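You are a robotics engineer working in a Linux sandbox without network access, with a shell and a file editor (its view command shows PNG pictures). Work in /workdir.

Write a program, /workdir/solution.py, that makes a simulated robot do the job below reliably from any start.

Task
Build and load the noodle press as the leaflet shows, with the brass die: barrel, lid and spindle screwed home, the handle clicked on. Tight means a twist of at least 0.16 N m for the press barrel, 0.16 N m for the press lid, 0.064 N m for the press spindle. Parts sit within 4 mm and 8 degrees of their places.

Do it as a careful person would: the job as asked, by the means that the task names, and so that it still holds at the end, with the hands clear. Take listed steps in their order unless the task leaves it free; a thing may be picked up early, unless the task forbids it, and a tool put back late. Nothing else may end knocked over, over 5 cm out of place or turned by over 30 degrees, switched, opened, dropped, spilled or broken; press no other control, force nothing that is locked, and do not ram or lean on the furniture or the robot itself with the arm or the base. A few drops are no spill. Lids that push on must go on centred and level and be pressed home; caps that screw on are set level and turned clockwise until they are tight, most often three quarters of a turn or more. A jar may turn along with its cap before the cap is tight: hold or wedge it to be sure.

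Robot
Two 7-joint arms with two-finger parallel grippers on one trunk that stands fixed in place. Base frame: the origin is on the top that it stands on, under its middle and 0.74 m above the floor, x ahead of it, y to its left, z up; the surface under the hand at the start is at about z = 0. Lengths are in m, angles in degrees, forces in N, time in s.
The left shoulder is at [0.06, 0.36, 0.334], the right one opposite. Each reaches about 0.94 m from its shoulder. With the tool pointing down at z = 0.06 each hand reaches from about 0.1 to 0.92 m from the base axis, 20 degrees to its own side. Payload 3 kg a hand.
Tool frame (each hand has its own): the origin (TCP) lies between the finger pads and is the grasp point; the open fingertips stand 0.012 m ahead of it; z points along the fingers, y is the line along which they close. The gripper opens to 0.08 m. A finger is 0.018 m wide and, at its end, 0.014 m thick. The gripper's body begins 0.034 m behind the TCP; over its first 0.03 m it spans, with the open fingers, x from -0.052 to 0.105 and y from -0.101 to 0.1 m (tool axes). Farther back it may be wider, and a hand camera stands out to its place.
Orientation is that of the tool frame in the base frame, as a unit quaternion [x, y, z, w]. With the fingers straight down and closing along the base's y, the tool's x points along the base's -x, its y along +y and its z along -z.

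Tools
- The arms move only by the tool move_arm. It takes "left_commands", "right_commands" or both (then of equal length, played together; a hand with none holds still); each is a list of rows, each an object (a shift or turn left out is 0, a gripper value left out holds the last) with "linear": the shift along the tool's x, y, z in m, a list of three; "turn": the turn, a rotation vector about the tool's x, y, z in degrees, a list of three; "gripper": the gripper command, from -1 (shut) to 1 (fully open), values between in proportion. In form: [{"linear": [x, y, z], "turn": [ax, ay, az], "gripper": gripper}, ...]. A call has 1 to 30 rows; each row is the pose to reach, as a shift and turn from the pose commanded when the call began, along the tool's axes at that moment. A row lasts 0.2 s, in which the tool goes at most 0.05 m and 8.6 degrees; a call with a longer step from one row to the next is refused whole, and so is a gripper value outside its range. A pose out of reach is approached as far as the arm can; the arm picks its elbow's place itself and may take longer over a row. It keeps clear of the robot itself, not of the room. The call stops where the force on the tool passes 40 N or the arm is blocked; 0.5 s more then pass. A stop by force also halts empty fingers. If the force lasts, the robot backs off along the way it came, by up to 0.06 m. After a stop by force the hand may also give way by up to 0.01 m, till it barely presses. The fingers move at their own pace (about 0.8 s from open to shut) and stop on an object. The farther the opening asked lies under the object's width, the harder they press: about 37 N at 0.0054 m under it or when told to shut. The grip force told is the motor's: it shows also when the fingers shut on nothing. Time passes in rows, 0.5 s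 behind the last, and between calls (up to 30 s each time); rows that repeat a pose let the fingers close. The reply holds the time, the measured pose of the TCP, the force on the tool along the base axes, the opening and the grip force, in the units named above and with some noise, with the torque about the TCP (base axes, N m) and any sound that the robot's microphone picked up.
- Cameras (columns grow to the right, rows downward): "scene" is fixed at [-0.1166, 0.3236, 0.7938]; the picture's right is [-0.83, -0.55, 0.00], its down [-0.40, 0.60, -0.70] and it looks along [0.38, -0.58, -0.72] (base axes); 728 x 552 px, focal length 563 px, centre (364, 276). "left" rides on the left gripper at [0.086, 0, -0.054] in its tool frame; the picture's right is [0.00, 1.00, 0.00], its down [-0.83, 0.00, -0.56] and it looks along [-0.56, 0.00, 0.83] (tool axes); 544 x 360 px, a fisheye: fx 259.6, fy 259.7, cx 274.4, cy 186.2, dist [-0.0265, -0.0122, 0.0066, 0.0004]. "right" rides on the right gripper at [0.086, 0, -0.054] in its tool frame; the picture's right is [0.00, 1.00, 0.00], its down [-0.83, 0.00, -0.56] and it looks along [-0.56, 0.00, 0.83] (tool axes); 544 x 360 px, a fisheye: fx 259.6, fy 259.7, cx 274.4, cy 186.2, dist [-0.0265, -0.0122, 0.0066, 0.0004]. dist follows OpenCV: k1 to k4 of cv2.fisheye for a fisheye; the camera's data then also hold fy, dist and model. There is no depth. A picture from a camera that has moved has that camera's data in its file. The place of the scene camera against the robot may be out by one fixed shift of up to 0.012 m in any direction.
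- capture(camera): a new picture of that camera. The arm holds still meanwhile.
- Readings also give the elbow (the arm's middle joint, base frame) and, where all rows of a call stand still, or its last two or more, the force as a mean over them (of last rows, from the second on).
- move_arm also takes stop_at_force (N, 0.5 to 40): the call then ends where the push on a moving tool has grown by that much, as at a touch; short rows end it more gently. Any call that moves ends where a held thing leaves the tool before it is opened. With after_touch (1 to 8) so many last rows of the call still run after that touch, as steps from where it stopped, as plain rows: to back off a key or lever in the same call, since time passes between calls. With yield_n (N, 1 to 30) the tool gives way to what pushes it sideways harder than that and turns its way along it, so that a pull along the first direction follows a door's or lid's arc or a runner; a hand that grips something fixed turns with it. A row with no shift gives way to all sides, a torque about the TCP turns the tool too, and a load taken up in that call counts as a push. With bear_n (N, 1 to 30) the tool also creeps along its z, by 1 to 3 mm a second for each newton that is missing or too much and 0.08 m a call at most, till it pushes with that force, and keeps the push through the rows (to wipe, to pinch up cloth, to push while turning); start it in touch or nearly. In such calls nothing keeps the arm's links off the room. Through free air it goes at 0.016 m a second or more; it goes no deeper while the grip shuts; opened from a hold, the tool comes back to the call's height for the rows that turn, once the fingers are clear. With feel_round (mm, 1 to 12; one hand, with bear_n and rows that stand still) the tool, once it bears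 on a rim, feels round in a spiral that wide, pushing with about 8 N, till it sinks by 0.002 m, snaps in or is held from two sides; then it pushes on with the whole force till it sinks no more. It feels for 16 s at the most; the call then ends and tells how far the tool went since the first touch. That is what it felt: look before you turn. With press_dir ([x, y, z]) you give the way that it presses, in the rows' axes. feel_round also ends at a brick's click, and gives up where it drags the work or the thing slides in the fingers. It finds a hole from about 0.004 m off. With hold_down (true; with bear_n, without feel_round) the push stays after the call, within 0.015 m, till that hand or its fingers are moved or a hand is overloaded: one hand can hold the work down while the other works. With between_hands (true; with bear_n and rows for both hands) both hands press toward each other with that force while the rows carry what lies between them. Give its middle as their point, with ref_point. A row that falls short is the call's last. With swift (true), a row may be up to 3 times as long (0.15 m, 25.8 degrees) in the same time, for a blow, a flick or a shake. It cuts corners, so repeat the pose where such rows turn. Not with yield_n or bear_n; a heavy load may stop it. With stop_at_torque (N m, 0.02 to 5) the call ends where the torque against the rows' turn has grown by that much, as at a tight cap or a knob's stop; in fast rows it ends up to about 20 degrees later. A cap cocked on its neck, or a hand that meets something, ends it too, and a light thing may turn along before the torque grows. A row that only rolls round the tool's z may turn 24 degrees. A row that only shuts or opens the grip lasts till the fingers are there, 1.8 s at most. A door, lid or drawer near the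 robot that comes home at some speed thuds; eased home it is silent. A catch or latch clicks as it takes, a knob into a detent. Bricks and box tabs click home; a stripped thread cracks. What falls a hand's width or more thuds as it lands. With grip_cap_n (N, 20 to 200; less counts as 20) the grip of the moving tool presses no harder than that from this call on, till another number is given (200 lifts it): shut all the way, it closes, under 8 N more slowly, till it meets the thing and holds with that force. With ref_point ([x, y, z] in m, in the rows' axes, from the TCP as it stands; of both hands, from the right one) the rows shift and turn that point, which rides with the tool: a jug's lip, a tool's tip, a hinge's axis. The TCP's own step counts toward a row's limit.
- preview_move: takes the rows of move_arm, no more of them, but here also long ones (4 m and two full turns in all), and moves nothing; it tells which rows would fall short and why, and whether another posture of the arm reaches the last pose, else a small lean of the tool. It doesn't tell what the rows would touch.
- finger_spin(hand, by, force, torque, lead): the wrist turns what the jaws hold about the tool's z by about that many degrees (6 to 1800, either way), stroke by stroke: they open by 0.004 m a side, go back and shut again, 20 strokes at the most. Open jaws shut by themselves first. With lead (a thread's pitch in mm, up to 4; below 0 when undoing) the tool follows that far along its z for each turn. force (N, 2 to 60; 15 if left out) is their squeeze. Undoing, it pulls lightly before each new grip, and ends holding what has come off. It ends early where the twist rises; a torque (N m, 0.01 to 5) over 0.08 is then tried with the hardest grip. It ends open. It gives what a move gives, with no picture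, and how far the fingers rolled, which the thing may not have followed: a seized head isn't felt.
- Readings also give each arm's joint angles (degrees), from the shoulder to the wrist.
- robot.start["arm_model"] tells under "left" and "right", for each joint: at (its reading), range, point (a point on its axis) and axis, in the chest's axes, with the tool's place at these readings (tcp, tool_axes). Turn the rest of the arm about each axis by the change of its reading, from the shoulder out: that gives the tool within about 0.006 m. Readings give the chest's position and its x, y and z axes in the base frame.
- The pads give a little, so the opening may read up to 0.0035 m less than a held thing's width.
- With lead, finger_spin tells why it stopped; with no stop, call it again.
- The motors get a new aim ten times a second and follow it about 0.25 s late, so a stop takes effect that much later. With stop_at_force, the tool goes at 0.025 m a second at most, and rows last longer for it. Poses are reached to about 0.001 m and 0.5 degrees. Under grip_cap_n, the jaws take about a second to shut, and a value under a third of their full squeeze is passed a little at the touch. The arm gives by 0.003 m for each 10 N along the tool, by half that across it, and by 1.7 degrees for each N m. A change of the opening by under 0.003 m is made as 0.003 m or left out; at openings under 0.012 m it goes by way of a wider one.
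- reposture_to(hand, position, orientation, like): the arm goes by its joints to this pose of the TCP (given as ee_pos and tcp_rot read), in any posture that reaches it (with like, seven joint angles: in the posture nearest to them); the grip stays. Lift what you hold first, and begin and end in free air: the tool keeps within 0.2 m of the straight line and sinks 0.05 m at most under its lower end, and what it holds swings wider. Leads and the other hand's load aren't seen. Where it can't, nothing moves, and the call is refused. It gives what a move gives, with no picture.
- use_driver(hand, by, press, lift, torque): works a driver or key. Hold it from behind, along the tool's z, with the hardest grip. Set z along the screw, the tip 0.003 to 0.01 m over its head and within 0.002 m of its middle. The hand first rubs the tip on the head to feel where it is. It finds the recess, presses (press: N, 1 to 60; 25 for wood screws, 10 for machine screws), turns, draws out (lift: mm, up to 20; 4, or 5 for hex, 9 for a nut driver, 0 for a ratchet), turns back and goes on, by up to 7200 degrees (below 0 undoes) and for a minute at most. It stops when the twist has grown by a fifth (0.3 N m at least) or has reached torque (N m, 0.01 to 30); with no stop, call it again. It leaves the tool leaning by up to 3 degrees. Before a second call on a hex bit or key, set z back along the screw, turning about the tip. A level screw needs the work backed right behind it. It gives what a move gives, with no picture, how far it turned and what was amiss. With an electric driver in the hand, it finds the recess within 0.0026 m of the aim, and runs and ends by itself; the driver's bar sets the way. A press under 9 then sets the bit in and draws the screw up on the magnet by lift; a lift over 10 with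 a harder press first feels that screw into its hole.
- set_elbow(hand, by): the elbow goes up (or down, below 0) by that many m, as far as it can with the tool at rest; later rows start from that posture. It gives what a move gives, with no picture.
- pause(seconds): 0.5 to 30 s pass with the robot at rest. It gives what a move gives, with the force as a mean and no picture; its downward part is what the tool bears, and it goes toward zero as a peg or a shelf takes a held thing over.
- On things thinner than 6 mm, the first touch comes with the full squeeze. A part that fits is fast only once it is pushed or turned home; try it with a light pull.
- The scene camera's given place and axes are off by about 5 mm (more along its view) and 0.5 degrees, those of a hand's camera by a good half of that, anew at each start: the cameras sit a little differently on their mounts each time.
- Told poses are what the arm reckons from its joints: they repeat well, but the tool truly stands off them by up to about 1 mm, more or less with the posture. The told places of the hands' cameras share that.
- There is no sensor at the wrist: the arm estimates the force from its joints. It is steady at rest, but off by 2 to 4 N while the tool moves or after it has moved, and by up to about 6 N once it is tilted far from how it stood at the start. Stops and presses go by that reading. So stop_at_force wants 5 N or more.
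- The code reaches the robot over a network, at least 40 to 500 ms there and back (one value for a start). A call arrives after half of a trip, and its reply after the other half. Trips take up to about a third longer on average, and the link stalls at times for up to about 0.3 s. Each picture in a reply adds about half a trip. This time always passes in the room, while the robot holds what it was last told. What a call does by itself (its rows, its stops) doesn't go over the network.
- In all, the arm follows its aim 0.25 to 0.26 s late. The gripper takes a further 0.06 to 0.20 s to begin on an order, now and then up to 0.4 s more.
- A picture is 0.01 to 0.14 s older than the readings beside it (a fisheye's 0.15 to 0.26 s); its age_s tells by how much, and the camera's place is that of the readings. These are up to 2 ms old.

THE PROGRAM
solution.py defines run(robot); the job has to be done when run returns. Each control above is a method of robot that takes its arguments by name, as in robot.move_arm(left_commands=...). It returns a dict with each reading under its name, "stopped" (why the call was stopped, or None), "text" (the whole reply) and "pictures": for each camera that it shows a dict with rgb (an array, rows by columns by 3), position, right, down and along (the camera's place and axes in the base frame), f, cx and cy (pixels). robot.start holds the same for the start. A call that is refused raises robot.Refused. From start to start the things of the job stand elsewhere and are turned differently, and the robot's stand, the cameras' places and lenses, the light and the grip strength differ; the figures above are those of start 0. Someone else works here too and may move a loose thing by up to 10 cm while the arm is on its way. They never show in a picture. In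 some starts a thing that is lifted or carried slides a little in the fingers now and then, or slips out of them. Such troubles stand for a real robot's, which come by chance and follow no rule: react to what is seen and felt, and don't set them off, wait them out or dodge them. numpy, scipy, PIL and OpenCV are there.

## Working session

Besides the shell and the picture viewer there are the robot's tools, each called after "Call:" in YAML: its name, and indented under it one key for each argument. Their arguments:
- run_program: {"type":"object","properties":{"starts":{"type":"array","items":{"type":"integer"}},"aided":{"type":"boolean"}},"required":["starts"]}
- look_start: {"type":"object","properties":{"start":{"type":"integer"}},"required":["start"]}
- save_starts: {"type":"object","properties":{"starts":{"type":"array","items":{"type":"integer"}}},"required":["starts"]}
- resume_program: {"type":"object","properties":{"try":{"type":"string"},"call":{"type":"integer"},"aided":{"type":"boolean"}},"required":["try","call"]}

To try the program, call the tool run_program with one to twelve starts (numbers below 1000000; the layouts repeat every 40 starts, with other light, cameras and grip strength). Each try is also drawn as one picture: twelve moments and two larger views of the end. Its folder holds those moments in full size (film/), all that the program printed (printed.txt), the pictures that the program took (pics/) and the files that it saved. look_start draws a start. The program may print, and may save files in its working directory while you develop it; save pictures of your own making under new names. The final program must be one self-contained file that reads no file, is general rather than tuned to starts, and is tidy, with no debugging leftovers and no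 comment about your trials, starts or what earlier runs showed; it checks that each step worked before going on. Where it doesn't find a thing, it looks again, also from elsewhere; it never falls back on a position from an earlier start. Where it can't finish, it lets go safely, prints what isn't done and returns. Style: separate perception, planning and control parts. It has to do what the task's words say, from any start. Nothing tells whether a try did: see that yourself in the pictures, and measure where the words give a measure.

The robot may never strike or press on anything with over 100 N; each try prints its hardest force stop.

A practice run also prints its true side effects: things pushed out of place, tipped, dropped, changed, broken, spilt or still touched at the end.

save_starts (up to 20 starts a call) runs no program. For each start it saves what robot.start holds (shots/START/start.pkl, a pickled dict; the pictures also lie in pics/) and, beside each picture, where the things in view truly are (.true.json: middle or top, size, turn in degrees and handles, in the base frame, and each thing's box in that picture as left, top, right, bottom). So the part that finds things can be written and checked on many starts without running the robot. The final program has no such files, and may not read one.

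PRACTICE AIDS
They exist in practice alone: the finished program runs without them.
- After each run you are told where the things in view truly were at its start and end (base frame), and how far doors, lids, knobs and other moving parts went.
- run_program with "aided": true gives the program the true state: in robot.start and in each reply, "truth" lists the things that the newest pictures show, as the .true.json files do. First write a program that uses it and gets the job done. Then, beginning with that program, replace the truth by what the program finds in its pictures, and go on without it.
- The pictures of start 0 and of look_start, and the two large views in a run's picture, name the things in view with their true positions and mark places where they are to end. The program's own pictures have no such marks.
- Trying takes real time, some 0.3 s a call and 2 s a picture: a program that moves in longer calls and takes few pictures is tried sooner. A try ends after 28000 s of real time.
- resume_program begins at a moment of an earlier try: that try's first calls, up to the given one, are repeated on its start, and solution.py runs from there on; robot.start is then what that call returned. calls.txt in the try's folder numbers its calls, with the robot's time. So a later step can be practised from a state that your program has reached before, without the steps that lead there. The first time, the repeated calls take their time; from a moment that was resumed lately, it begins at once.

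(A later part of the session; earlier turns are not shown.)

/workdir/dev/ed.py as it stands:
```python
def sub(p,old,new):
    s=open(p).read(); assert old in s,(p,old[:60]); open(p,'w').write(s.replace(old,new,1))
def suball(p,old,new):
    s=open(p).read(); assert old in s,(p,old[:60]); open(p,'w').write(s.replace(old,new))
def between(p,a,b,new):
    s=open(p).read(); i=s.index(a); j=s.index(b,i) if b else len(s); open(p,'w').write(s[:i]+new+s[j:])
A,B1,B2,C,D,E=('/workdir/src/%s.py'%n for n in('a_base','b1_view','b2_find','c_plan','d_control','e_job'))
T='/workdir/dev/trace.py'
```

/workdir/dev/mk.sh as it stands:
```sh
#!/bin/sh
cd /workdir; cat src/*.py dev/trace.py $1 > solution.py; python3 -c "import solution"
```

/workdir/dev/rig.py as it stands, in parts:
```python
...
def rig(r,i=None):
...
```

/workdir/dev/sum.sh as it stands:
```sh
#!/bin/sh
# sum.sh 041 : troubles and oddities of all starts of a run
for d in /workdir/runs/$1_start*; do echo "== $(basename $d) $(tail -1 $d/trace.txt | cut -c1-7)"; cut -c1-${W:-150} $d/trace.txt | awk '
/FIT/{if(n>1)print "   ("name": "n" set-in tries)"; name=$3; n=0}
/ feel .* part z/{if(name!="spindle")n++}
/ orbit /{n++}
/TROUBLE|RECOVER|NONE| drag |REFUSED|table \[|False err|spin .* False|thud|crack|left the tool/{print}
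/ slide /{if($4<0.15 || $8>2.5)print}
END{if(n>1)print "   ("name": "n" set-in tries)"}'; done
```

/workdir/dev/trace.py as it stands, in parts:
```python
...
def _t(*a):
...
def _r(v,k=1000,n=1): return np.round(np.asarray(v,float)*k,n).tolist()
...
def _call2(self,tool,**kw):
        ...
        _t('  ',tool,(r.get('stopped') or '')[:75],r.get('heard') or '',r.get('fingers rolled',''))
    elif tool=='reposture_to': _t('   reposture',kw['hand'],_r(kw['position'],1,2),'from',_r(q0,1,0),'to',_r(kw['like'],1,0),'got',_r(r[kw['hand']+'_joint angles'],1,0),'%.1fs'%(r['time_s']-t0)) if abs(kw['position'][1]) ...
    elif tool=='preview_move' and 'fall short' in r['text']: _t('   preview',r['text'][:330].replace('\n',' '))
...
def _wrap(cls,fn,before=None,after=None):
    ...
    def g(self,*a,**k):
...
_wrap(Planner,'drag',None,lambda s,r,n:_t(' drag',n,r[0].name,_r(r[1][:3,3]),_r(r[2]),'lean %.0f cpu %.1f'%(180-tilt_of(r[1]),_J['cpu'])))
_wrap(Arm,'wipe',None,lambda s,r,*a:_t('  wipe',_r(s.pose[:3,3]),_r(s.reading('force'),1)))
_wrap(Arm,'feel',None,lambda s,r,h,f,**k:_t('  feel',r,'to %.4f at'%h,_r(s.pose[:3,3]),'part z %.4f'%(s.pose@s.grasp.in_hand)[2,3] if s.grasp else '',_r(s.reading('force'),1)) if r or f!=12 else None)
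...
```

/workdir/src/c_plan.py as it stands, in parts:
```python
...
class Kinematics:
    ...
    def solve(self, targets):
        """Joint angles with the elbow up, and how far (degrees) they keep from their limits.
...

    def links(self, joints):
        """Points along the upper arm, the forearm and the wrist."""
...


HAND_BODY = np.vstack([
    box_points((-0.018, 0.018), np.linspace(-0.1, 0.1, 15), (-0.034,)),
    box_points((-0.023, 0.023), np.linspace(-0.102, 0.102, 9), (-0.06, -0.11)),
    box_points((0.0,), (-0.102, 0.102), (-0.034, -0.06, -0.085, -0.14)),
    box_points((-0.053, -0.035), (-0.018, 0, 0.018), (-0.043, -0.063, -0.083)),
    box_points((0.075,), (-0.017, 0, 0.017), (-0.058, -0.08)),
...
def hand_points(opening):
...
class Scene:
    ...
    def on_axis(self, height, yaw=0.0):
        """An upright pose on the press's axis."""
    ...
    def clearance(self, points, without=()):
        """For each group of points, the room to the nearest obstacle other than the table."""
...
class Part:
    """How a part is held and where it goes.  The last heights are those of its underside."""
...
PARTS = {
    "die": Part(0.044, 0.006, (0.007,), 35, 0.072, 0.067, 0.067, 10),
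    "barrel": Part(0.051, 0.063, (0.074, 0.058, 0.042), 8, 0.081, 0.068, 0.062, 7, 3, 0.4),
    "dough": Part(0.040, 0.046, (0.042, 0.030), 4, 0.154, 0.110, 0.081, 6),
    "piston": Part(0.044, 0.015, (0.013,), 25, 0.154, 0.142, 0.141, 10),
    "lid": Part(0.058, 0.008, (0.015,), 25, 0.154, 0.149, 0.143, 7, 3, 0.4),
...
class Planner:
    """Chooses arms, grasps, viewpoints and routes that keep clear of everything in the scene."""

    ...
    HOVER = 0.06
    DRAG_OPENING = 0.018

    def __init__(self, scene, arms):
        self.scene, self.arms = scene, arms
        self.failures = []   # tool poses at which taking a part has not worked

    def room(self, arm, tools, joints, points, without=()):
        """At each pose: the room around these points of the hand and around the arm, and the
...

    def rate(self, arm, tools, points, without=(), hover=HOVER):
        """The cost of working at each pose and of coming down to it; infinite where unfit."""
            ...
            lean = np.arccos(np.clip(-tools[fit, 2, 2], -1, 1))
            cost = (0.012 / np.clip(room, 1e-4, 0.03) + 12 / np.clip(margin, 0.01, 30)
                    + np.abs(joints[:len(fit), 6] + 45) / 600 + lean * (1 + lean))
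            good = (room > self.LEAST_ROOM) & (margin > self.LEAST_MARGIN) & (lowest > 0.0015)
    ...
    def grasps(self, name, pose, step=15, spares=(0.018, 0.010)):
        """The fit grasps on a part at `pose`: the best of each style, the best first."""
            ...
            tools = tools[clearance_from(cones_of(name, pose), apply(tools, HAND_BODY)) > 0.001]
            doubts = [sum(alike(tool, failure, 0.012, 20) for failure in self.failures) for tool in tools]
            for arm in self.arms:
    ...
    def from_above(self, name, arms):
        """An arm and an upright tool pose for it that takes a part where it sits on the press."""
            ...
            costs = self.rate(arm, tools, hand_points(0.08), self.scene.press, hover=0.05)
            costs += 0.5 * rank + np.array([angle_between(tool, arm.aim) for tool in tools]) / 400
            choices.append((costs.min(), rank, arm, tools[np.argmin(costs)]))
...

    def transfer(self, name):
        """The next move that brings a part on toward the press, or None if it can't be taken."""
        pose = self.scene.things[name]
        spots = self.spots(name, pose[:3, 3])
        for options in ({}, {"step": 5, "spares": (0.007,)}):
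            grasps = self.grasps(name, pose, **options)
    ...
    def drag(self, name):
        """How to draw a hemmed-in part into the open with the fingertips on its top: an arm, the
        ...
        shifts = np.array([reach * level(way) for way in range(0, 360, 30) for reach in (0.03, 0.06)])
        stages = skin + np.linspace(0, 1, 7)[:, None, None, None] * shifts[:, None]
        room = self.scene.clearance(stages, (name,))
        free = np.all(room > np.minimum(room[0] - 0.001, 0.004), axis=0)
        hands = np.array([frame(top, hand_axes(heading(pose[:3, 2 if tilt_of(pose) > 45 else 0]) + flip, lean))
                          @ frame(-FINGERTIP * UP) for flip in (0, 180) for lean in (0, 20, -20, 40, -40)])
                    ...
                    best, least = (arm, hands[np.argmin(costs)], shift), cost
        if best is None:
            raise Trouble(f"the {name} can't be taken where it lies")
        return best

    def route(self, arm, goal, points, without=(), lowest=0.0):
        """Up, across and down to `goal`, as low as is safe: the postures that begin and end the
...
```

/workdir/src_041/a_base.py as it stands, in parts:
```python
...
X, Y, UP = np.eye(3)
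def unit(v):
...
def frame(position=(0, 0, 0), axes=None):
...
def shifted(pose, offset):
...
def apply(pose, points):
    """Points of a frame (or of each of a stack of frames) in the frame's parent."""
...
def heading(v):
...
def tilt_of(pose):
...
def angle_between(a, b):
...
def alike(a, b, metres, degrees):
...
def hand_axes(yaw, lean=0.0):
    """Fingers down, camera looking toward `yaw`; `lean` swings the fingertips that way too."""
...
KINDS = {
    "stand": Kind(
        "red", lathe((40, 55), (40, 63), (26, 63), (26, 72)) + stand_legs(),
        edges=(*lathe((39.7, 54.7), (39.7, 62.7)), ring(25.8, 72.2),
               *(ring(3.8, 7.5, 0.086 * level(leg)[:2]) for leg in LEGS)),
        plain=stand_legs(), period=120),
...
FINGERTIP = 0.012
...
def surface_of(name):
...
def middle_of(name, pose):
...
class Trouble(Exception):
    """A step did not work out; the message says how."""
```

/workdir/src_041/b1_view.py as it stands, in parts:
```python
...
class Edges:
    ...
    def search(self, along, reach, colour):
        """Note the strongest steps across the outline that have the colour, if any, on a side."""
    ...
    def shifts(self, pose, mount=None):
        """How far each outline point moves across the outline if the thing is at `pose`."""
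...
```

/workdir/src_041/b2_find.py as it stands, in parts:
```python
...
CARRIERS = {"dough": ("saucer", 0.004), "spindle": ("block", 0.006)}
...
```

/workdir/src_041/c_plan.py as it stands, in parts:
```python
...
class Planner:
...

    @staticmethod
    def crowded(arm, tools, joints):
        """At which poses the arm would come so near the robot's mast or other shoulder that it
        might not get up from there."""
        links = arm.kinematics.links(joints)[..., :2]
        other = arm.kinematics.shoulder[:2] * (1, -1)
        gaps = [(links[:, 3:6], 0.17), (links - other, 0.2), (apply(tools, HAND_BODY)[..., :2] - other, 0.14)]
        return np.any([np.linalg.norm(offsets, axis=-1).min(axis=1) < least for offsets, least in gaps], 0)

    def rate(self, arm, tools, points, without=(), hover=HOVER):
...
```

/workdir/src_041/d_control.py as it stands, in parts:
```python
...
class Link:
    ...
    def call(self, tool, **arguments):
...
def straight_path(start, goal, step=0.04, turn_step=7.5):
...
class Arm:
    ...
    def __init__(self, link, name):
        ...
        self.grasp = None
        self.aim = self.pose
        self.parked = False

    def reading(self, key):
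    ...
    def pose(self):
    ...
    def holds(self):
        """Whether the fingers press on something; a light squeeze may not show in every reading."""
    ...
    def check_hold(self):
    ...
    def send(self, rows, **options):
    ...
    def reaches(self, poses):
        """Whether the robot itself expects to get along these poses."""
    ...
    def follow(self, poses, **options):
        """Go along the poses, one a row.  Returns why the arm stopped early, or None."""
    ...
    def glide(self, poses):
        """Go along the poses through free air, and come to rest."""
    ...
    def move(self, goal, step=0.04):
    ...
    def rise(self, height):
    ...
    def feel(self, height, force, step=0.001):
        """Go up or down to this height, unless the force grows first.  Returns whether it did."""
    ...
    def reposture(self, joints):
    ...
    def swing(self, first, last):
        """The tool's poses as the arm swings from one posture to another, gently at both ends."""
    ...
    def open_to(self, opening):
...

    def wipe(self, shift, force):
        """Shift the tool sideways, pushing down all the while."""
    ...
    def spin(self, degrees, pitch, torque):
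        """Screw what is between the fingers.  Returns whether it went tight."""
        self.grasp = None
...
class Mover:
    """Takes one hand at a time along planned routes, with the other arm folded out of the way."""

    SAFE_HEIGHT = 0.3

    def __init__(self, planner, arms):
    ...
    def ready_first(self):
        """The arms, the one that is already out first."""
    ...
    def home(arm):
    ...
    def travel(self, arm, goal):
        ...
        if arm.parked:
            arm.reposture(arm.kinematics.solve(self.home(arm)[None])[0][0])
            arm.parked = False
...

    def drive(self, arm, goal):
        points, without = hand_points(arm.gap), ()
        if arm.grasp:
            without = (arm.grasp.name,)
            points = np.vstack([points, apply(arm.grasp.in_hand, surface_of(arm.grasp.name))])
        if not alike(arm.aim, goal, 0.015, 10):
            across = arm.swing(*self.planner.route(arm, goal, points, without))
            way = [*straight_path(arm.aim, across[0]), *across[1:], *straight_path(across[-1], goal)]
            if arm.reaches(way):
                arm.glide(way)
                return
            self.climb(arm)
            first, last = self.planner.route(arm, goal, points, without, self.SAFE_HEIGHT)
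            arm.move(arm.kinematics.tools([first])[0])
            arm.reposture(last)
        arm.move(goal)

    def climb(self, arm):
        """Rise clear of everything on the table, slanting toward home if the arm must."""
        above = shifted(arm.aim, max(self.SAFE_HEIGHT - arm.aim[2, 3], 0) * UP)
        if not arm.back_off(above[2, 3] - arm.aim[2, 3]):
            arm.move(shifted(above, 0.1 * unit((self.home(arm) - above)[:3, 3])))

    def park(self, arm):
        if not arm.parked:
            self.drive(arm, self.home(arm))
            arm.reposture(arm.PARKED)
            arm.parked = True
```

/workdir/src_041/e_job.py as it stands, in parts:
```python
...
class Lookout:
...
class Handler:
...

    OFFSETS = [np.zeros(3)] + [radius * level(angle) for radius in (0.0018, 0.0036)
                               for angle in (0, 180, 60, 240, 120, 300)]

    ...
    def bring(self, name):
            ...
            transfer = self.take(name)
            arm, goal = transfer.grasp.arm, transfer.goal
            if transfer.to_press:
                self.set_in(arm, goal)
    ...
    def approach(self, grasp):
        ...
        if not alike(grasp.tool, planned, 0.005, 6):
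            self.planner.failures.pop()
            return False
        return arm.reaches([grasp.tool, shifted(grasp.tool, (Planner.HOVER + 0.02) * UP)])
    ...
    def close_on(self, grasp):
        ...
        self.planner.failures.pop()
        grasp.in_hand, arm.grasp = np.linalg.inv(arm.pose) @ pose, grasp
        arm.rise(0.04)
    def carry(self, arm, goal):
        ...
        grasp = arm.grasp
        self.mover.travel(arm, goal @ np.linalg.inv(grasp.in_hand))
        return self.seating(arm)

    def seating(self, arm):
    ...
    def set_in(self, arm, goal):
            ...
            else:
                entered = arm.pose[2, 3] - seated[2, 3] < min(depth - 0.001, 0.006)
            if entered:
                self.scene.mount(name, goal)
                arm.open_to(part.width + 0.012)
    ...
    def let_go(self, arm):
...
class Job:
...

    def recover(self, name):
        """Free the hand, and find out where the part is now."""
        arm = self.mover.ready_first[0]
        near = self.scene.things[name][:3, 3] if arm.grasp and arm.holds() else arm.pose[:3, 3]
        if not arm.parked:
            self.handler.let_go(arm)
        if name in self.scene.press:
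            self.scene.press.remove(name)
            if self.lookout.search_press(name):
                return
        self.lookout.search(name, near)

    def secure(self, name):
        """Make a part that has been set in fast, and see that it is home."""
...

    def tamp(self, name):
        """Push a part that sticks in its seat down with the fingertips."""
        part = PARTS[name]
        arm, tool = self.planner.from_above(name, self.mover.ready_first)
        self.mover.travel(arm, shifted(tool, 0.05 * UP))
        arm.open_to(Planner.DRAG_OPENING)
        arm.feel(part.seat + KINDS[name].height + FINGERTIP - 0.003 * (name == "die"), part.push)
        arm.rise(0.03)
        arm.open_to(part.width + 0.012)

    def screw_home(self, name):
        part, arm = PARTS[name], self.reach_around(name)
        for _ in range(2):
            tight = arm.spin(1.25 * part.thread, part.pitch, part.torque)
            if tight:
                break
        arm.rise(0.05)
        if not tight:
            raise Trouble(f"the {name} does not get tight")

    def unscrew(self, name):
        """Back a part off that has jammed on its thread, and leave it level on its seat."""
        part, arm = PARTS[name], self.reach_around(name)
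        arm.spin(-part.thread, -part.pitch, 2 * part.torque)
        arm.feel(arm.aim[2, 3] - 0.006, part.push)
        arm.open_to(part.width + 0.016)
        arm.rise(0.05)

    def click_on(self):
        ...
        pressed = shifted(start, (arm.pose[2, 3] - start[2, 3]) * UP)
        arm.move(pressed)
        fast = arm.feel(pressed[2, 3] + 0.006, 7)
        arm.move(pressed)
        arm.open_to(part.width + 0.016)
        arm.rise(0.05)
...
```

```bash
cd /workdir; cat > /tmp/e2.py <<'E'
exec(open('/workdir/dev/ed.py').read())
# ---- planner
between(C,'    def route(self, arm, goal',None,'''    def ascent(self, arm, pose):
        """The postures straight above a pose at each of HEIGHTS, or as high as the arm gets."""
        tools = np.array([shifted(pose, max(height - pose[2, 3], 0) * UP) for height in self.HEIGHTS])
        joints, margin = arm.kinematics.solve(tools)
        room, _ = self.room(arm, tools, joints, *self.burden(arm))
        free = np.cumprod((margin > 1) & (room > min(room[0] - 0.001, self.LEAST_ROOM))).sum()
        return joints[np.minimum(np.arange(len(joints)), free - 1)] if free else None

    def route(self, arm, goal):
        """Up, across and down to `goal`, as low as is safe: the postures that begin and end the
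        way across, or None if there is no free way."""
        firsts, lasts = self.ascent(arm, arm.aim), self.ascent(arm, goal)
        if lasts is None:
            return None
        if firsts is None or np.abs(firsts[0] - arm.joints)[[4, 6]].max() > 150:
            firsts = [arm.joints] * len(lasts)
        best, most = None, -np.inf
        for first, last in zip(firsts, lasts):
            joints = np.linspace(first, last, 24)
            room = np.minimum(*self.room(arm, arm.kinematics.tools(joints), joints, *self.burden(arm)))
            wanted = min(0.03, room[0] - 0.002, room[-1] - 0.002)
            score = min(room.min() - wanted, 0) + min(room.min() - 0.02, 0)
            if score > most + 1e-4 and room.min() > min(room[0] - 0.001, self.LEAST_ROOM):
                best, most = (first, last), score
            if score == 0:
                break
        return best

    def staging(self, arm, pose):
        """A pose high up in the open, if possible near this one and turned like it."""
        places = np.linspace((*pose[:2, 3], 0.4), (0.42, 0.2 * arm.side, 0.4), 5)
        tools = np.array([frame(place, axes) for axes in (pose[:3, :3], hand_axes(0)) for place in places])
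        costs = self.rate(arm, tools, *self.burden(arm), hover=0.0)
        return tools[np.argmin(costs + np.arange(len(tools)) / 5)]
''')
sub(C,'''    DRAG_OPENING = 0.018

''','''    DRAG_OPENING = 0.018
    HEIGHTS = np.arange(0.06, 0.43, 0.03)

''')
sub(C,'''    def room(self, arm, tools''','''    @staticmethod
    def burden(arm):
        """The points of the hand and of what it holds, and the name of that."""
        points, grasp = hand_points(arm.gap), arm.grasp
        if grasp is None:
            return points, ()
        return np.vstack([points, apply(grasp.in_hand, surface_of(grasp.name))]), (grasp.name,)

    def room(self, arm, tools''')
sub(C,'''                    + np.abs(joints[:len(fit), 6] + 45) / 600 + lean * (1 + lean))''','''                    + np.abs(wrist + 45) / 500 + np.maximum(elbow - 145, 0) / 50 + lean * (1 + lean))''')
sub(C,'''            cost = (0.012 /''','''            elbow, wrist = joints[:len(fit), [3, 6]].T
            cost = (0.012 /''')
sub(C,"np.array([angle_between(tool, arm.aim) for tool in tools]) / 400","np.array([angle_between(tool, arm.aim) for tool in tools]) / 1000")
sub(C,"doubts = [sum(alike(tool, failure, 0.012, 20) for failure in self.failures) for tool in tools]","doubts = [sum(2 * alike(tool, failure, 0.012, 20) for failure in self.failures)\n                      for tool in tools]")
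sub(C,'"piston": Part(0.044, 0.015, (0.013,), 25, 0.154, 0.142, 0.141, 10)','"piston": Part(0.044, 0.011, (0.013,), 25, 0.154, 0.144, 0.141, 10)')
# ---- control
between(D,'    def drive(self, arm, goal):','    def park(self','''    def drive(self, arm, goal):
        """Go to a pose; where there is no direct way, by a change of posture high in the open."""
        if self.cross(arm, goal):
            return
        if not self.cross(arm, self.planner.staging(arm, arm.aim)):
            self.climb(arm)
        arm.reposture(arm.kinematics.posture(self.planner.staging(arm, goal)))
        if not self.cross(arm, goal):
            raise Trouble(f"there is no free way for the {arm.name} arm")

    def cross(self, arm, goal):
        """Go to a pose if there is a free way that the arm can follow.  Returns whether there is."""
        if alike(arm.aim, goal, 0.015, 10):
            way = straight_path(arm.aim, goal)
        else:
            postures = self.planner.route(arm, goal)
            if postures is None:
                return False
            across = arm.swing(*postures)
            way = [*straight_path(arm.aim, across[0]), *across[1:], *straight_path(across[-1], goal)]
        if not arm.reaches(way):
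            return False
        arm.glide(way)
        return True

    def climb(self, arm):
        """Feel a way up from a tight spot: straight, along the fingers, or slanting toward home."""
        for way in [UP, UP, -arm.aim[:3, 2], unit((self.home(arm) - arm.aim)[:3, 3])] * 2:
            if arm.aim[2, 3] < self.SAFE_HEIGHT:
                arm.follow(straight_path(arm.aim, shifted(arm.aim, 0.1 * way), 0.02), stop_at_force=15)
        if arm.aim[2, 3] < self.SAFE_HEIGHT - 0.1:
            raise Trouble(f"the {arm.name} arm does not get clear")

''')
sub(D,"SAFE_HEIGHT = 0.3\n","SAFE_HEIGHT = 0.34\n")
sub(D,"arm.reposture(arm.kinematics.solve(self.home(arm)[None])[0][0])","arm.reposture(arm.kinematics.posture(self.home(arm)))")
sub(C,'''    def links(self, joints):''','''    def posture(self, target):
        return self.solve(target[None])[0][0]

    def links(self, joints):''')
sub(D,'''        self.aim = self.pose
        return "torque asked for"''','''        self.link.call("set_elbow", hand=self.name, by=0.2)
        self.aim = self.pose
        return "torque asked for"''')
sub(D,'''        """Screw what is between the fingers.  Returns whether it went tight."""''','''        """Screw what is between the fingers, and raise the elbow, which sags with every stroke.
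        Returns whether it went tight."""''')
sub(D,'''    def wipe(self, shift''','''    def feel_round(self, force):
        """Push down, and feel round in a spiral for the place where the tool sinks."""
        self.send([{}], bear_n=force, feel_round=4, press_dir=(-self.aim[2, :3]).tolist())
        self.aim = self.pose
        self.check_hold()

    def wipe(self, shift''')
# ---- job
sub(E,'''        self.planner.failures.pop()
        grasp.in_hand, arm.grasp''','''        grasp.in_hand, arm.grasp''')
sub(E,'''            arm, goal = transfer.grasp.arm, transfer.goal
''','''            arm, goal = transfer.grasp.arm, transfer.goal
''')
sub(E,'''        self.mover.travel(arm, goal @ np.linalg.inv(grasp.in_hand))
        return self.seating(arm)''','''        self.mover.travel(arm, goal @ np.linalg.inv(grasp.in_hand))
        self.planner.failures.clear()
        return self.seating(arm)''')
sub(E,'''            else:
                entered = arm.pose[2, 3] - seated[2, 3] < min(depth - 0.001, 0.006)
''','''            else:
                level = seated[2, 3] + min(depth - 0.002, 0.006)
                if arm.pose[2, 3] > level and name != "dough" and not offset.any():
                    arm.feel_round(part.push)
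                entered = arm.pose[2, 3] < level
''')
sub(E,"level = seated","inside = seated"); suball(E,"[2, 3] > level and","[2, 3] > inside and"); suball(E,"[2, 3] < level\n","[2, 3] < inside\n")
sub(E,'''    OFFSETS = [np.zeros(3)] + [radius * level(angle) for radius in (0.0018, 0.0036)
                               for angle in (0, 180, 60, 240, 120, 300)]''','''    OFFSETS = [np.zeros(3)] + [radius * level(first + angle) for radius, first in ((0.0018, 0), (0.0032, 30))
                               for angle in (0, 180, 60, 240, 120, 300)]''')
between(E,'    def recover(self, name):','    def secure','''    def recover(self, name):
        """Free the hand, and find out where the part is now."""
        arm = self.mover.ready_first[0]
        last = arm.pose if arm.grasp and not arm.holds() else self.scene.things.get(name)
        if not arm.parked:
            self.handler.let_go(arm)
        if name in self.scene.press:
            self.scene.press.remove(name)
            if self.lookout.search_press(name):
                return
        self.lookout.search(name, None if last is None else last[:3, 3])

''')
between(E,'    def tamp(self, name):','    def unscrew','''    def tamp(self, name):
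        """Push a part that may stick in its seat down with the fingertips."""
        part = PARTS[name]
        arm, tool = self.planner.from_above(name, self.mover.ready_first)
        self.mover.travel(arm, shifted(tool, 0.05 * UP))
        arm.open_to(Planner.DRAG_OPENING)
        down = part.seat + KINDS[name].height + FINGERTIP
        arm.feel(down - 0.003 * (name == "die"), part.push)
        if name == "die" and arm.pose[2, 3] > down + 0.0018:
            arm.feel_round(part.push)
        proud = arm.pose[2, 3] > down + 0.0018
        arm.rise(0.03)
        arm.open_to(part.width + 0.012)
        if proud:
            raise Trouble(f"the {name} stands proud of its seat")

    def leave(self, arm, name):
        arm.open_to(PARTS[name].width + 0.016)
        arm.rise(0.05)

    def screw_home(self, name):
        part, arm = PARTS[name], self.reach_around(name)
        tight = any(arm.spin(0.43 * part.thread, part.pitch, part.torque) for _ in range(3))
        self.leave(arm, name)
        if not tight:
            raise Trouble(f"the {name} does not get tight")

''')
sub(E,'''        arm.feel(arm.aim[2, 3] - 0.006, part.push)
        arm.open_to(part.width + 0.016)
        arm.rise(0.05)
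''','''        arm.feel(arm.aim[2, 3] - 0.006, part.push)
        self.leave(arm, name)
''')
sub(E,'''        arm.move(pressed)
        arm.open_to(part.width + 0.016)
        arm.rise(0.05)
''','''        arm.move(pressed)
        self.leave(arm, "handle")
''')
# ---- trace
sub(T,"    elif tool=='reposture_to'","    elif tool=='set_elbow': _t('   elbow',_r(q0,1,0),'->',_r(r[kw['hand']+'_joint angles'],1,0))\n    elif tool=='reposture_to'")
sub(T,"_wrap(Arm,'wipe'","_wrap(Arm,'feel_round',lambda s,f:_J.update(p0=s.pose[:3,3]),lambda s,r,*a:_t('  round',_r(s.pose[:3,3]-_J['p0']),_r(s.pose[:3,3]),'part z %.4f'%(s.pose@s.grasp.in_hand)[2,3] if s.grasp else '',_r(s.reading('force'),1)))\n_wrap(Mover,'cross',None,lambda s,r,a,g:None if r else _t('  no cross',a.name,_r(a.aim[:3,3],1,2),_r(a.joints,1,0),'->',_r(g[:3,3],1,2),_r(a.kinematics.posture(g),1,0)))\n_wrap(Mover,'climb',lambda s,a:_t('  CLIMB',a.name,_r(a.aim[:3,3],1,2)))\n_wrap(Arm,'wipe'")
sub(T,"[:75]","[:(200 if 'feel_round' in kw else 75)]")
E
python3 /tmp/e2.py; sed -i 's/TROUBLE|RECOVER/TROUBLE|CLIMB|RECOVER/' dev/sum.sh; dev/mk.sh; cat > dev/r7.py <<'E'
"""offline: random moves of each part; is there a transfer (or drag) and are the routes free?"""
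from rig import *
rng=np.random.default_rng(int(sys.argv[1])); N=int(sys.argv[2]); tot=bad=0
def at(arm,pose): arm.aim=pose; arm.joints=arm.kinematics.posture(pose)
def way(P,arm,goal):
    if P.route(arm,goal) is not None: at(arm,goal); return ''
    s=P.staging(arm,arm.aim); out='s' if P.route(arm,s) is not None else 'C'
    at(arm,P.staging(arm,goal)); ok=P.route(arm,goal) is not None; at(arm,goal)
    return out if ok else 'X'
for r in sys.argv[3:]:
    sc,P=rig(r); line=''
    for n in PARTS:
        p0=sc.things[n].copy(); car=CARRIERS.get(n,(None,))[0]; c0=sc.things.get(car)
        for k in range(N+1):
            for _ in range(30):
                d=rng.uniform(.04,.1)*level(rng.uniform(0,360))*(k>0); p=shifted(p0,d)
                if car: sc.things[car]=shifted(c0,d)
                pts=np.vstack([apply(p,surface_of(n))]+([apply(sc.things[car],surface_of(car))] if car else []))
                if k==0 or (sc.clearance(pts[None],(n,car))[0]>.012 and middle_of(n,p)[0]>.02): break
            else: continue
            sc.things[n]=p; t=time.time(); tot+=1
            for a in P.arms: a.grasp=None; a.gap=.08; at(a,Mover.home(a))
            x=P.transfer(n); res=''
            if x is None:
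                try: a,tool,sh=P.drag(n); res='drag'+way(P,a,shifted(tool,.06*UP))
                except Trouble: res='FAIL'
            else:
                a=x.grasp.arm; res=way(P,a,shifted(x.grasp.tool,.06*UP)); at(a,shifted(x.grasp.tool,.04*UP)); a.grasp=x.grasp; a.gap=PARTS[n].width
                w=way(P,a,shifted(x.goal,((PARTS[n].rim-PARTS[n].seat+.02) if x.to_press else .04)*UP)@np.linalg.inv(x.grasp.in_hand))
                res+=('/'+w if w else '')+('' if x.to_press else ' table')+(' c%.1f'%x.grasp.cost if x.grasp.cost>4 else '')
            if res: line+=' %s%s(%.2f,%.2f):%s'%(n[:3],'*'*(k==0),*middle_of(n,p)[:2],res)
            bad+='X' in res or 'FAIL' in res
        if car: sc.things[car]=c0
        sc.things[n]=sc.on_axis(PARTS[n].home); sc.press.append(n)
    print(r,line,flush=True)
print(tot,bad)
E
export OMP_NUM_THREADS=1 OPENBLAS_NUM_THREADS=1; (time python3 dev/r7.py 1 5 032:0 032:7 032:9 032:19 041:2 041:4 030:1 > /tmp/a.txt 2>&1) 2>&1 | grep real & python3 dev/r7.py 1 5 041:5 041:6 041:8 041:10 041:11 041:12 030:3 > /tmp/b.txt 2>&1; wait; cut -c1-700 /tmp/a.txt /tmp/b.txt
```

```text
real	2m53.616s
032:0  bar(0.43,-0.07):drag bar(0.43,-0.04):drag bar(0.42,-0.06):drag
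032:7  die(0.32,0.18):FAIL bar*(0.42,0.09): c4.9
032:9  die(0.04,0.16):/C bar(0.51,0.06): c4.1 pis(0.06,-0.17):X/C
032:19  bar*(0.28,0.27):drag han(0.12,0.13):/C han(0.12,0.15):/s
041:2  die(0.10,0.03): c4.4 die(0.10,-0.03): c5.0 bar(0.43,-0.09): c4.0
041:4  lid(0.25,-0.02): c5.1
030:1  bar(0.39,0.25):drag
294 2
041:5  han(0.51,-0.38): c4.1
041:6  die(0.35,-0.14):FAIL bar(0.41,-0.04):drag bar(0.49,-0.01):drag bar(0.47,-0.11):drag bar(0.47,-0.10): c5.0 han*(0.13,-0.14):X han(0.14,-0.21):X/C han(0.08,-0.19):FAIL
041:8  lid(0.27,-0.16):FAIL han*(0.20,-0.57): c4.6
041:10  bar(0.16,0.22): c4.1
041:11  die(0.34,0.00): c5.5 bar(0.35,0.14):drag bar(0.39,0.12): c4.3 lid(0.08,-0.05):/C c4.5 lid(0.10,-0.14):/C han*(0.12,-0.20): c4.8 han(0.05,-0.22):FAIL
041:12  die(0.12,0.22): c5.7 pis(0.04,-0.16):X han(0.29,-0.08):FAIL
030:3  bar*(0.20,-0.20): table bar(0.25,-0.26):drag bar(0.23,-0.24):/C bar(0.26,-0.20):/C lid(0.32,-0.05):FAIL
294 9
```

```bash
cd /workdir; cat > /tmp/e3.py <<'E'
exec(open('/workdir/dev/ed.py').read())
between(C,'    def ascent(self, arm, pose):','    def route(self','''    def ascent(self, arm, pose):
        """The postures on a straight way up from a pose, at each of HEIGHTS or as high as the arm
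        gets.  The way slants out toward the open if there is no getting up otherwise."""
        rises = np.maximum(self.HEIGHTS - pose[2, 3], 0)[:, None]
        outward = unit(np.append(self.OPEN * (1, arm.side) - pose[:2, 3], 0))
        best, highest = None, -np.inf
        for slant in (0.0, 0.6, 1.5):
            tools = shifted(np.tile(pose, (len(rises), 1, 1)), rises * (UP + slant * outward))
            joints, margin = arm.kinematics.solve(tools)
            room, _ = self.room(arm, tools, joints, *self.burden(arm))
            free = np.cumprod((margin > 1) & (room > min(room[0] - 0.001, self.LEAST_ROOM))).sum()
            if free and tools[free - 1, 2, 3] > highest + 0.03:
                best, highest = joints[np.minimum(np.arange(len(joints)), free - 1)], tools[free - 1, 2, 3]
            if highest > 0.24:
                break
        return best

''')
sub(C,"    HEIGHTS = np.arange(0.06, 0.43, 0.03)\n","    HEIGHTS = np.arange(0.03, 0.43, 0.01)\n    OPEN = np.array([0.42, 0.2])   # a place where the left arm has room all round\n")
sub(C,"for first, last in zip(firsts, lasts):","for first, last in zip(firsts[::3], lasts[::3]):")
sub(C,"(0.42, 0.2 * arm.side, 0.4), 5)","(*self.OPEN * (1, arm.side), 0.4), 5)")
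between(C,'        hands = np.array([frame(top,','        if best is None:\n            raise Trouble(f"the {name} can','''        stances = np.array([(swing, lean) for swing in range(0, 360, 30)
                            for lean in (0, 20, -20, 35, -35, 50, -50)])
        lengthwise = heading(pose[:3, 2 if tilt_of(pose) > 45 else 0])
        hands = np.array([frame(top, hand_axes(lengthwise + swing, lean)) @ frame(-FINGERTIP * UP)
                          for swing, lean in stances])
        points = hand_points(self.DRAG_OPENING)
        hands[:, 2, 3] += top[2] - apply(hands, points[len(HAND_BODY):])[..., 2].min(axis=1)
        askew = 2.0 * (stances[:, 0] % 180 > 0) * (45 < tilt_of(pose) < 135)
        starts = [self.rate(arm, hands, points, (name,)) + askew for arm in self.arms]
        best, least = None, np.inf
        for shift, end_room in zip(shifts[free], room[-1, free]):
            after = [grasp.cost for grasp in self.grasps(name, shifted(pose, shift), spares=(0.018,))]
            for arm, start in zip(self.arms, starts):
                costs = start + self.rate(arm, shifted(hands, shift), points, (name,))
                cost = costs.min() + min(after, default=10) - 30 * min(end_room, 0.05)
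                if cost < least:
                    best, least = (arm, hands[np.argmin(costs)], shift), cost
''')
E
python3 /tmp/e3.py; dev/mk.sh; export OMP_NUM_THREADS=1 OPENBLAS_NUM_THREADS=1; (time python3 dev/r7.py 1 5 032:0 032:7 032:9 032:19 041:2 041:4 030:1 > /tmp/a.txt 2>&1) 2>&1 | grep real & python3 dev/r7.py 1 5 041:5 041:6 041:8 041:10 041:11 041:12 030:3 > /tmp/b.txt 2>&1; wait; cut -c1-700 /tmp/a.txt /tmp/b.txt
```

```text
real	3m8.525s
032:0  bar(0.43,-0.07):drag bar(0.43,-0.04):drag bar(0.42,-0.06):drag
032:7  die(0.32,0.18):drag bar*(0.42,0.09): c4.9
032:9  bar(0.51,0.06): c4.1
032:19  bar*(0.28,0.27):drag han(0.12,0.15):/s
041:2  die(0.10,0.03): c4.4 die(0.10,-0.03): c5.0 bar(0.43,-0.09): c4.0
041:4  lid(0.25,-0.02):/C c5.1
030:1  bar(0.39,0.25):drag
294 0
041:5  han(0.51,-0.38): c4.1
041:6  die(0.35,-0.14):drag bar(0.41,-0.04):drag bar(0.49,-0.01):drag bar(0.47,-0.11):drag bar(0.47,-0.10): c5.0 han(0.08,-0.19):drag
041:8  lid(0.27,-0.16):FAIL han*(0.20,-0.57): c4.6
041:10  bar(0.16,0.22): c4.1
041:11  die(0.34,0.00):/C c5.5 bar(0.35,0.14):drag bar(0.39,0.12): c4.3 lid(0.08,-0.05):/C c4.5 han*(0.12,-0.20): c4.8 han(0.05,-0.22):drag
041:12  die(0.12,0.22): c5.7 han(0.29,-0.08):drag
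030:3  bar*(0.20,-0.20): table bar(0.25,-0.26):drag lid(0.32,-0.05):FAIL
294 2
```

```bash
cd /workdir; cat > /tmp/e4.py <<'E'
exec(open('/workdir/dev/ed.py').read())
sub(C,'''        spots = self.spots(name, pose[:3, 3])
''','''        if not self.sweeps(name, 0.1 * UP[None])[0]:
            return None
        spots = self.spots(name, pose[:3, 3])
''')
sub(C,'''    def transfer(self, name):''','''    def sweeps(self, name, shifts):
        """Which of these shifts a part can make from where it is without running into anything."""
        skin = apply(self.scene.things[name], surface_of(name))
        room = self.scene.clearance(skin + np.linspace(0, 1, 9)[:, None, None, None] * shifts[:, None], (name,))
        return np.all(room > np.minimum(room[0] - 0.003, 0.002), axis=0)

    def transfer(self, name):''')
between(C,'        stages = skin + np.linspace(0, 1, 7)','        stances =','')
sub(C,'''        for shift, end_room in zip(shifts[free], room[-1, free]):
''','''        for shift in shifts[self.sweeps(name, shifts)]:
            end_room = self.scene.clearance(skin + shift, (name,))
''')
E
python3 /tmp/e4.py; dev/mk.sh; export OMP_NUM_THREADS=1 OPENBLAS_NUM_THREADS=1; python3 dev/r7.py 1 1 032:0 032:19 041:4 041:11 | cut -c1-400
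```

```text
032:0  spi*(0.35,-0.30):drag spi(0.34,-0.23):drag
032:19  bar*(0.28,0.27):drag bar(0.32,0.29):drag spi*(0.31,-0.01):drag spi(0.27,-0.00):drag
041:4  spi*(0.28,-0.14):drag spi(0.22,-0.21):drag
041:11  spi*(0.43,-0.13):drag spi(0.44,-0.23):drag han*(0.12,-0.20): c4.8 han(0.04,-0.20):drag
56 0
```

Call:
run_program:
  starts: [11,12,15,14]
  aided: true

```text
start 11: the program ran to its end; ended at 2487 s after 968 calls; force stops 0; side effects: none; picture: runs/044_start11/film.png
truly, at the start (base frame, m): brass vermicelli die middle [0.324, -0.09, 0.007], turned 17.0 degrees; rice dough roll middle [0.294, 0.38, 0.034], turned 98.0 degrees; press piston middle [0.175, 0.058, 0.012], turned -28.0 degrees; press barrel middle [0.36, 0.194, 0.027], turned -33.0 degrees; press lid middle [0.125, -0.077, 0.019], turned 109.0 degrees; press spindle middle [0.426, -0.134, 0.056], turned -92.0 degrees; press handle middle [0.116, -0.2, 0.012], turned -162.0 degrees; leaflet middle [0.606, 0.031, 0.133], turned -86.0 degrees; spindle block middle [0.426, -0.134, 0.015], turned 88.0 degrees; steel ribbon die middle [0.26, 0.28, 0.007], turned -90.0 degrees
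truly, at the end (base frame, m): press barrel middle [0.31, 0.04, 0.108], turned 30.0 degrees; press lid middle [0.31, 0.04, 0.162], turned -160.0 degrees; press spindle middle [0.425, -0.134, 0.056], turned -92.0 degrees; press handle middle [0.116, -0.2, 0.012], turned -162.0 degrees
Trying again, as the spindle keeps turning up elsewhere.
Trying again, as the spindle keeps turning up elsewhere.
Trying again, as the spindle keeps turning up elsewhere.
Trying again, as the spindle keeps turning up elsewhere.
Trying again, as the spindle keeps turning up elsewhere.
Trying again, as the spindle keeps turning up elsewhere.
Trying again, as the spindle keeps turning up elsewhere.
Trying again, as the spindle keeps turning up elsewhere.
Trying again, as the spindle keeps turning up elsewhere.
Stopped, as the spindle could not be fitted.
Not fitted: spindle, handle.

start 12: the program ran to its end; ended at 3049 s after 1062 calls; force stops 0; side effects: none; picture: runs/044_start12/film.png
truly, at the start (base frame, m): brass vermicelli die middle [0.111, 0.122, 0.007], turned -94.0 degrees; rice dough roll middle [0.278, 0.477, 0.034], turned 82.0 degrees; press piston middle [0.119, -0.113, 0.012], turned -5.0 degrees; press barrel middle [0.382, 0.227, 0.027], turned -20.0 degrees; press lid middle [0.332, -0.003, 0.019], turned -162.0 degrees; press spindle middle [0.228, -0.061, 0.056], turned -55.0 degrees; press handle middle [0.347, -0.157, 0.012], turned -96.0 degrees; leaflet middle [0.551, 0.188, 0.133], turned -90.0 degrees
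truly, at the end (base frame, m): press barrel middle [0.21, 0.14, 0.108], turned -164.0 degrees; press lid middle [0.21, 0.14, 0.162], turned -117.0 degrees; press spindle middle [0.228, -0.061, 0.056], turned -55.0 degrees; press handle middle [0.347, -0.157, 0.012], turned -96.0 degrees; brass flame ring middle [0.175, 0.89, 0.008], turned -90.0 degrees
Trying again, as there is no free way for the right arm.
Trying again, as the right hand met something on its way down.
Trying again, as the spindle keeps turning up elsewhere.
Trying again, as the spindle keeps turning up elsewhere.
Trying again, as the spindle keeps turning up elsewhere.
Trying again, as the spindle keeps turning up elsewhere.
Trying again, as the spindle keeps turning up elsewhere.
Trying again, as the spindle keeps turning up elsewhere.
Trying again, as the spindle keeps turning up elsewhere.
Trying again, as the spindle keeps turning up elsewhere.
Trying again, as the spindle keeps turning up elsewhere.
Stopped, as the spindle could not be fitted.
Not fitted: spindle, handle.

start 15: the program ran to its end; ended at 3136 s after 1168 calls; force stops 0; side effects: none; picture: runs/044_start15/film.png
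truly, at the start (base frame, m): brass vermicelli die middle [0.125, 0.023, 0.007], turned 148.0 degrees; rice dough roll middle [0.453, 0.453, 0.034], turned 83.0 degrees; press piston middle [0.146, 0.159, 0.012], turned 67.0 degrees; press barrel middle [0.347, 0.148, 0.027], turned 46.0 degrees; press lid middle [0.272, -0.209, 0.019], turned -61.0 degrees; press spindle middle [0.342, -0.002, 0.056], turned -94.0 degrees; press handle middle [0.377, -0.173, 0.012], turned 73.0 degrees; leaflet middle [0.566, 0.125, 0.133], turned -89.0 degrees; dough saucer middle [0.453, 0.453, 0.007], turned 83.0 degrees; spindle block middle [0.342, -0.002, 0.015], turned 86.0 degrees
truly, at the end (base frame, m): press barrel middle [0.26, 0.19, 0.108], turned 40.0 degrees; press lid middle [0.26, 0.19, 0.162], turned 29.0 degrees; press spindle middle [0.333, -0.004, 0.056], turned -100.0 degrees; press handle middle [0.377, -0.173, 0.012], turned 73.0 degrees
Trying again, as the barrel is not to be seen.
Trying again, as the spindle keeps turning up elsewhere.
Trying again, as the spindle keeps turning up elsewhere.
Trying again, as the spindle keeps turning up elsewhere.
Trying again, as the spindle keeps turning up elsewhere.
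Trying again, as the spindle keeps turning up elsewhere.
Trying again, as the spindle keeps turning up elsewhere.
Trying again, as the spindle keeps turning up elsewhere.
Trying again, as the spindle keeps turning up elsewhere.
Trying again, as the spindle keeps turning up elsewhere.
Stopped, as the spindle could not be fitted.
Not fitted: spindle, handle.

start 14: the program ran to its end; ended at 3552 s after 1402 calls; force stops 0; side effects: none; picture: runs/044_start14/film.png
truly, at the start (base frame, m): brass vermicelli die middle [0.231, 0.144, 0.007], turned -165.0 degrees; rice dough roll middle [0.393, 0.082, 0.034], turned 100.0 degrees; press piston middle [0.289, -0.523, 0.012], turned -107.0 degrees; press barrel middle [0.147, -0.207, 0.027], turned -88.0 degrees; press lid middle [0.421, -0.428, 0.019], turned 109.0 degrees; press spindle middle [0.319, -0.388, 0.056], turned -113.0 degrees; press handle middle [0.559, -0.545, 0.012], turned 170.0 degrees; leaflet middle [0.615, -0.077, 0.133], turned -98.0 degrees; spindle block middle [0.319, -0.388, 0.015], turned 67.0 degrees; dough saucer middle [0.393, 0.082, 0.007], turned 100.0 degrees; steel ribbon die middle [0.26, 0.03, 0.007], turned -90.0 degrees
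truly, at the end (base frame, m): press barrel middle [0.31, -0.21, 0.108], turned -172.0 degrees; press lid middle [0.31, -0.21, 0.162], turned 125.0 degrees; press spindle middle [0.319, -0.388, 0.056], turned -113.0 degrees; press handle middle [0.559, -0.545, 0.012], turned 170.0 degrees
Trying again, as the die slipped out of the fingers.
Trying again, as there is no free way for the left arm.
Trying again, as there is no free way for the left arm.
Trying again, as the barrel keeps turning up elsewhere.
Trying again, as there is no free way for the left arm.
Trying again, as there is no free way for the left arm.
Trying again, as the barrel keeps turning up elsewhere.
Trying again, as the spindle keeps turning up elsewhere.
Trying again, as the spindle keeps turning up elsewhere.
Trying again, as the spindle keeps turning up elsewhere.
Trying again, as the spindle keeps turning up elsewhere.
Trying again, as the spindle keeps turning up elsewhere.
Trying again, as the spindle keeps turning up elsewhere.
Trying again, as the spindle keeps turning up elsewhere.
Trying again, as the spindle keeps turning up elsewhere.
Trying again, as the spindle keeps turning up elsewhere.
Stopped, as the spindle could not be fitted.
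Not fitted: spindle, handle.
```

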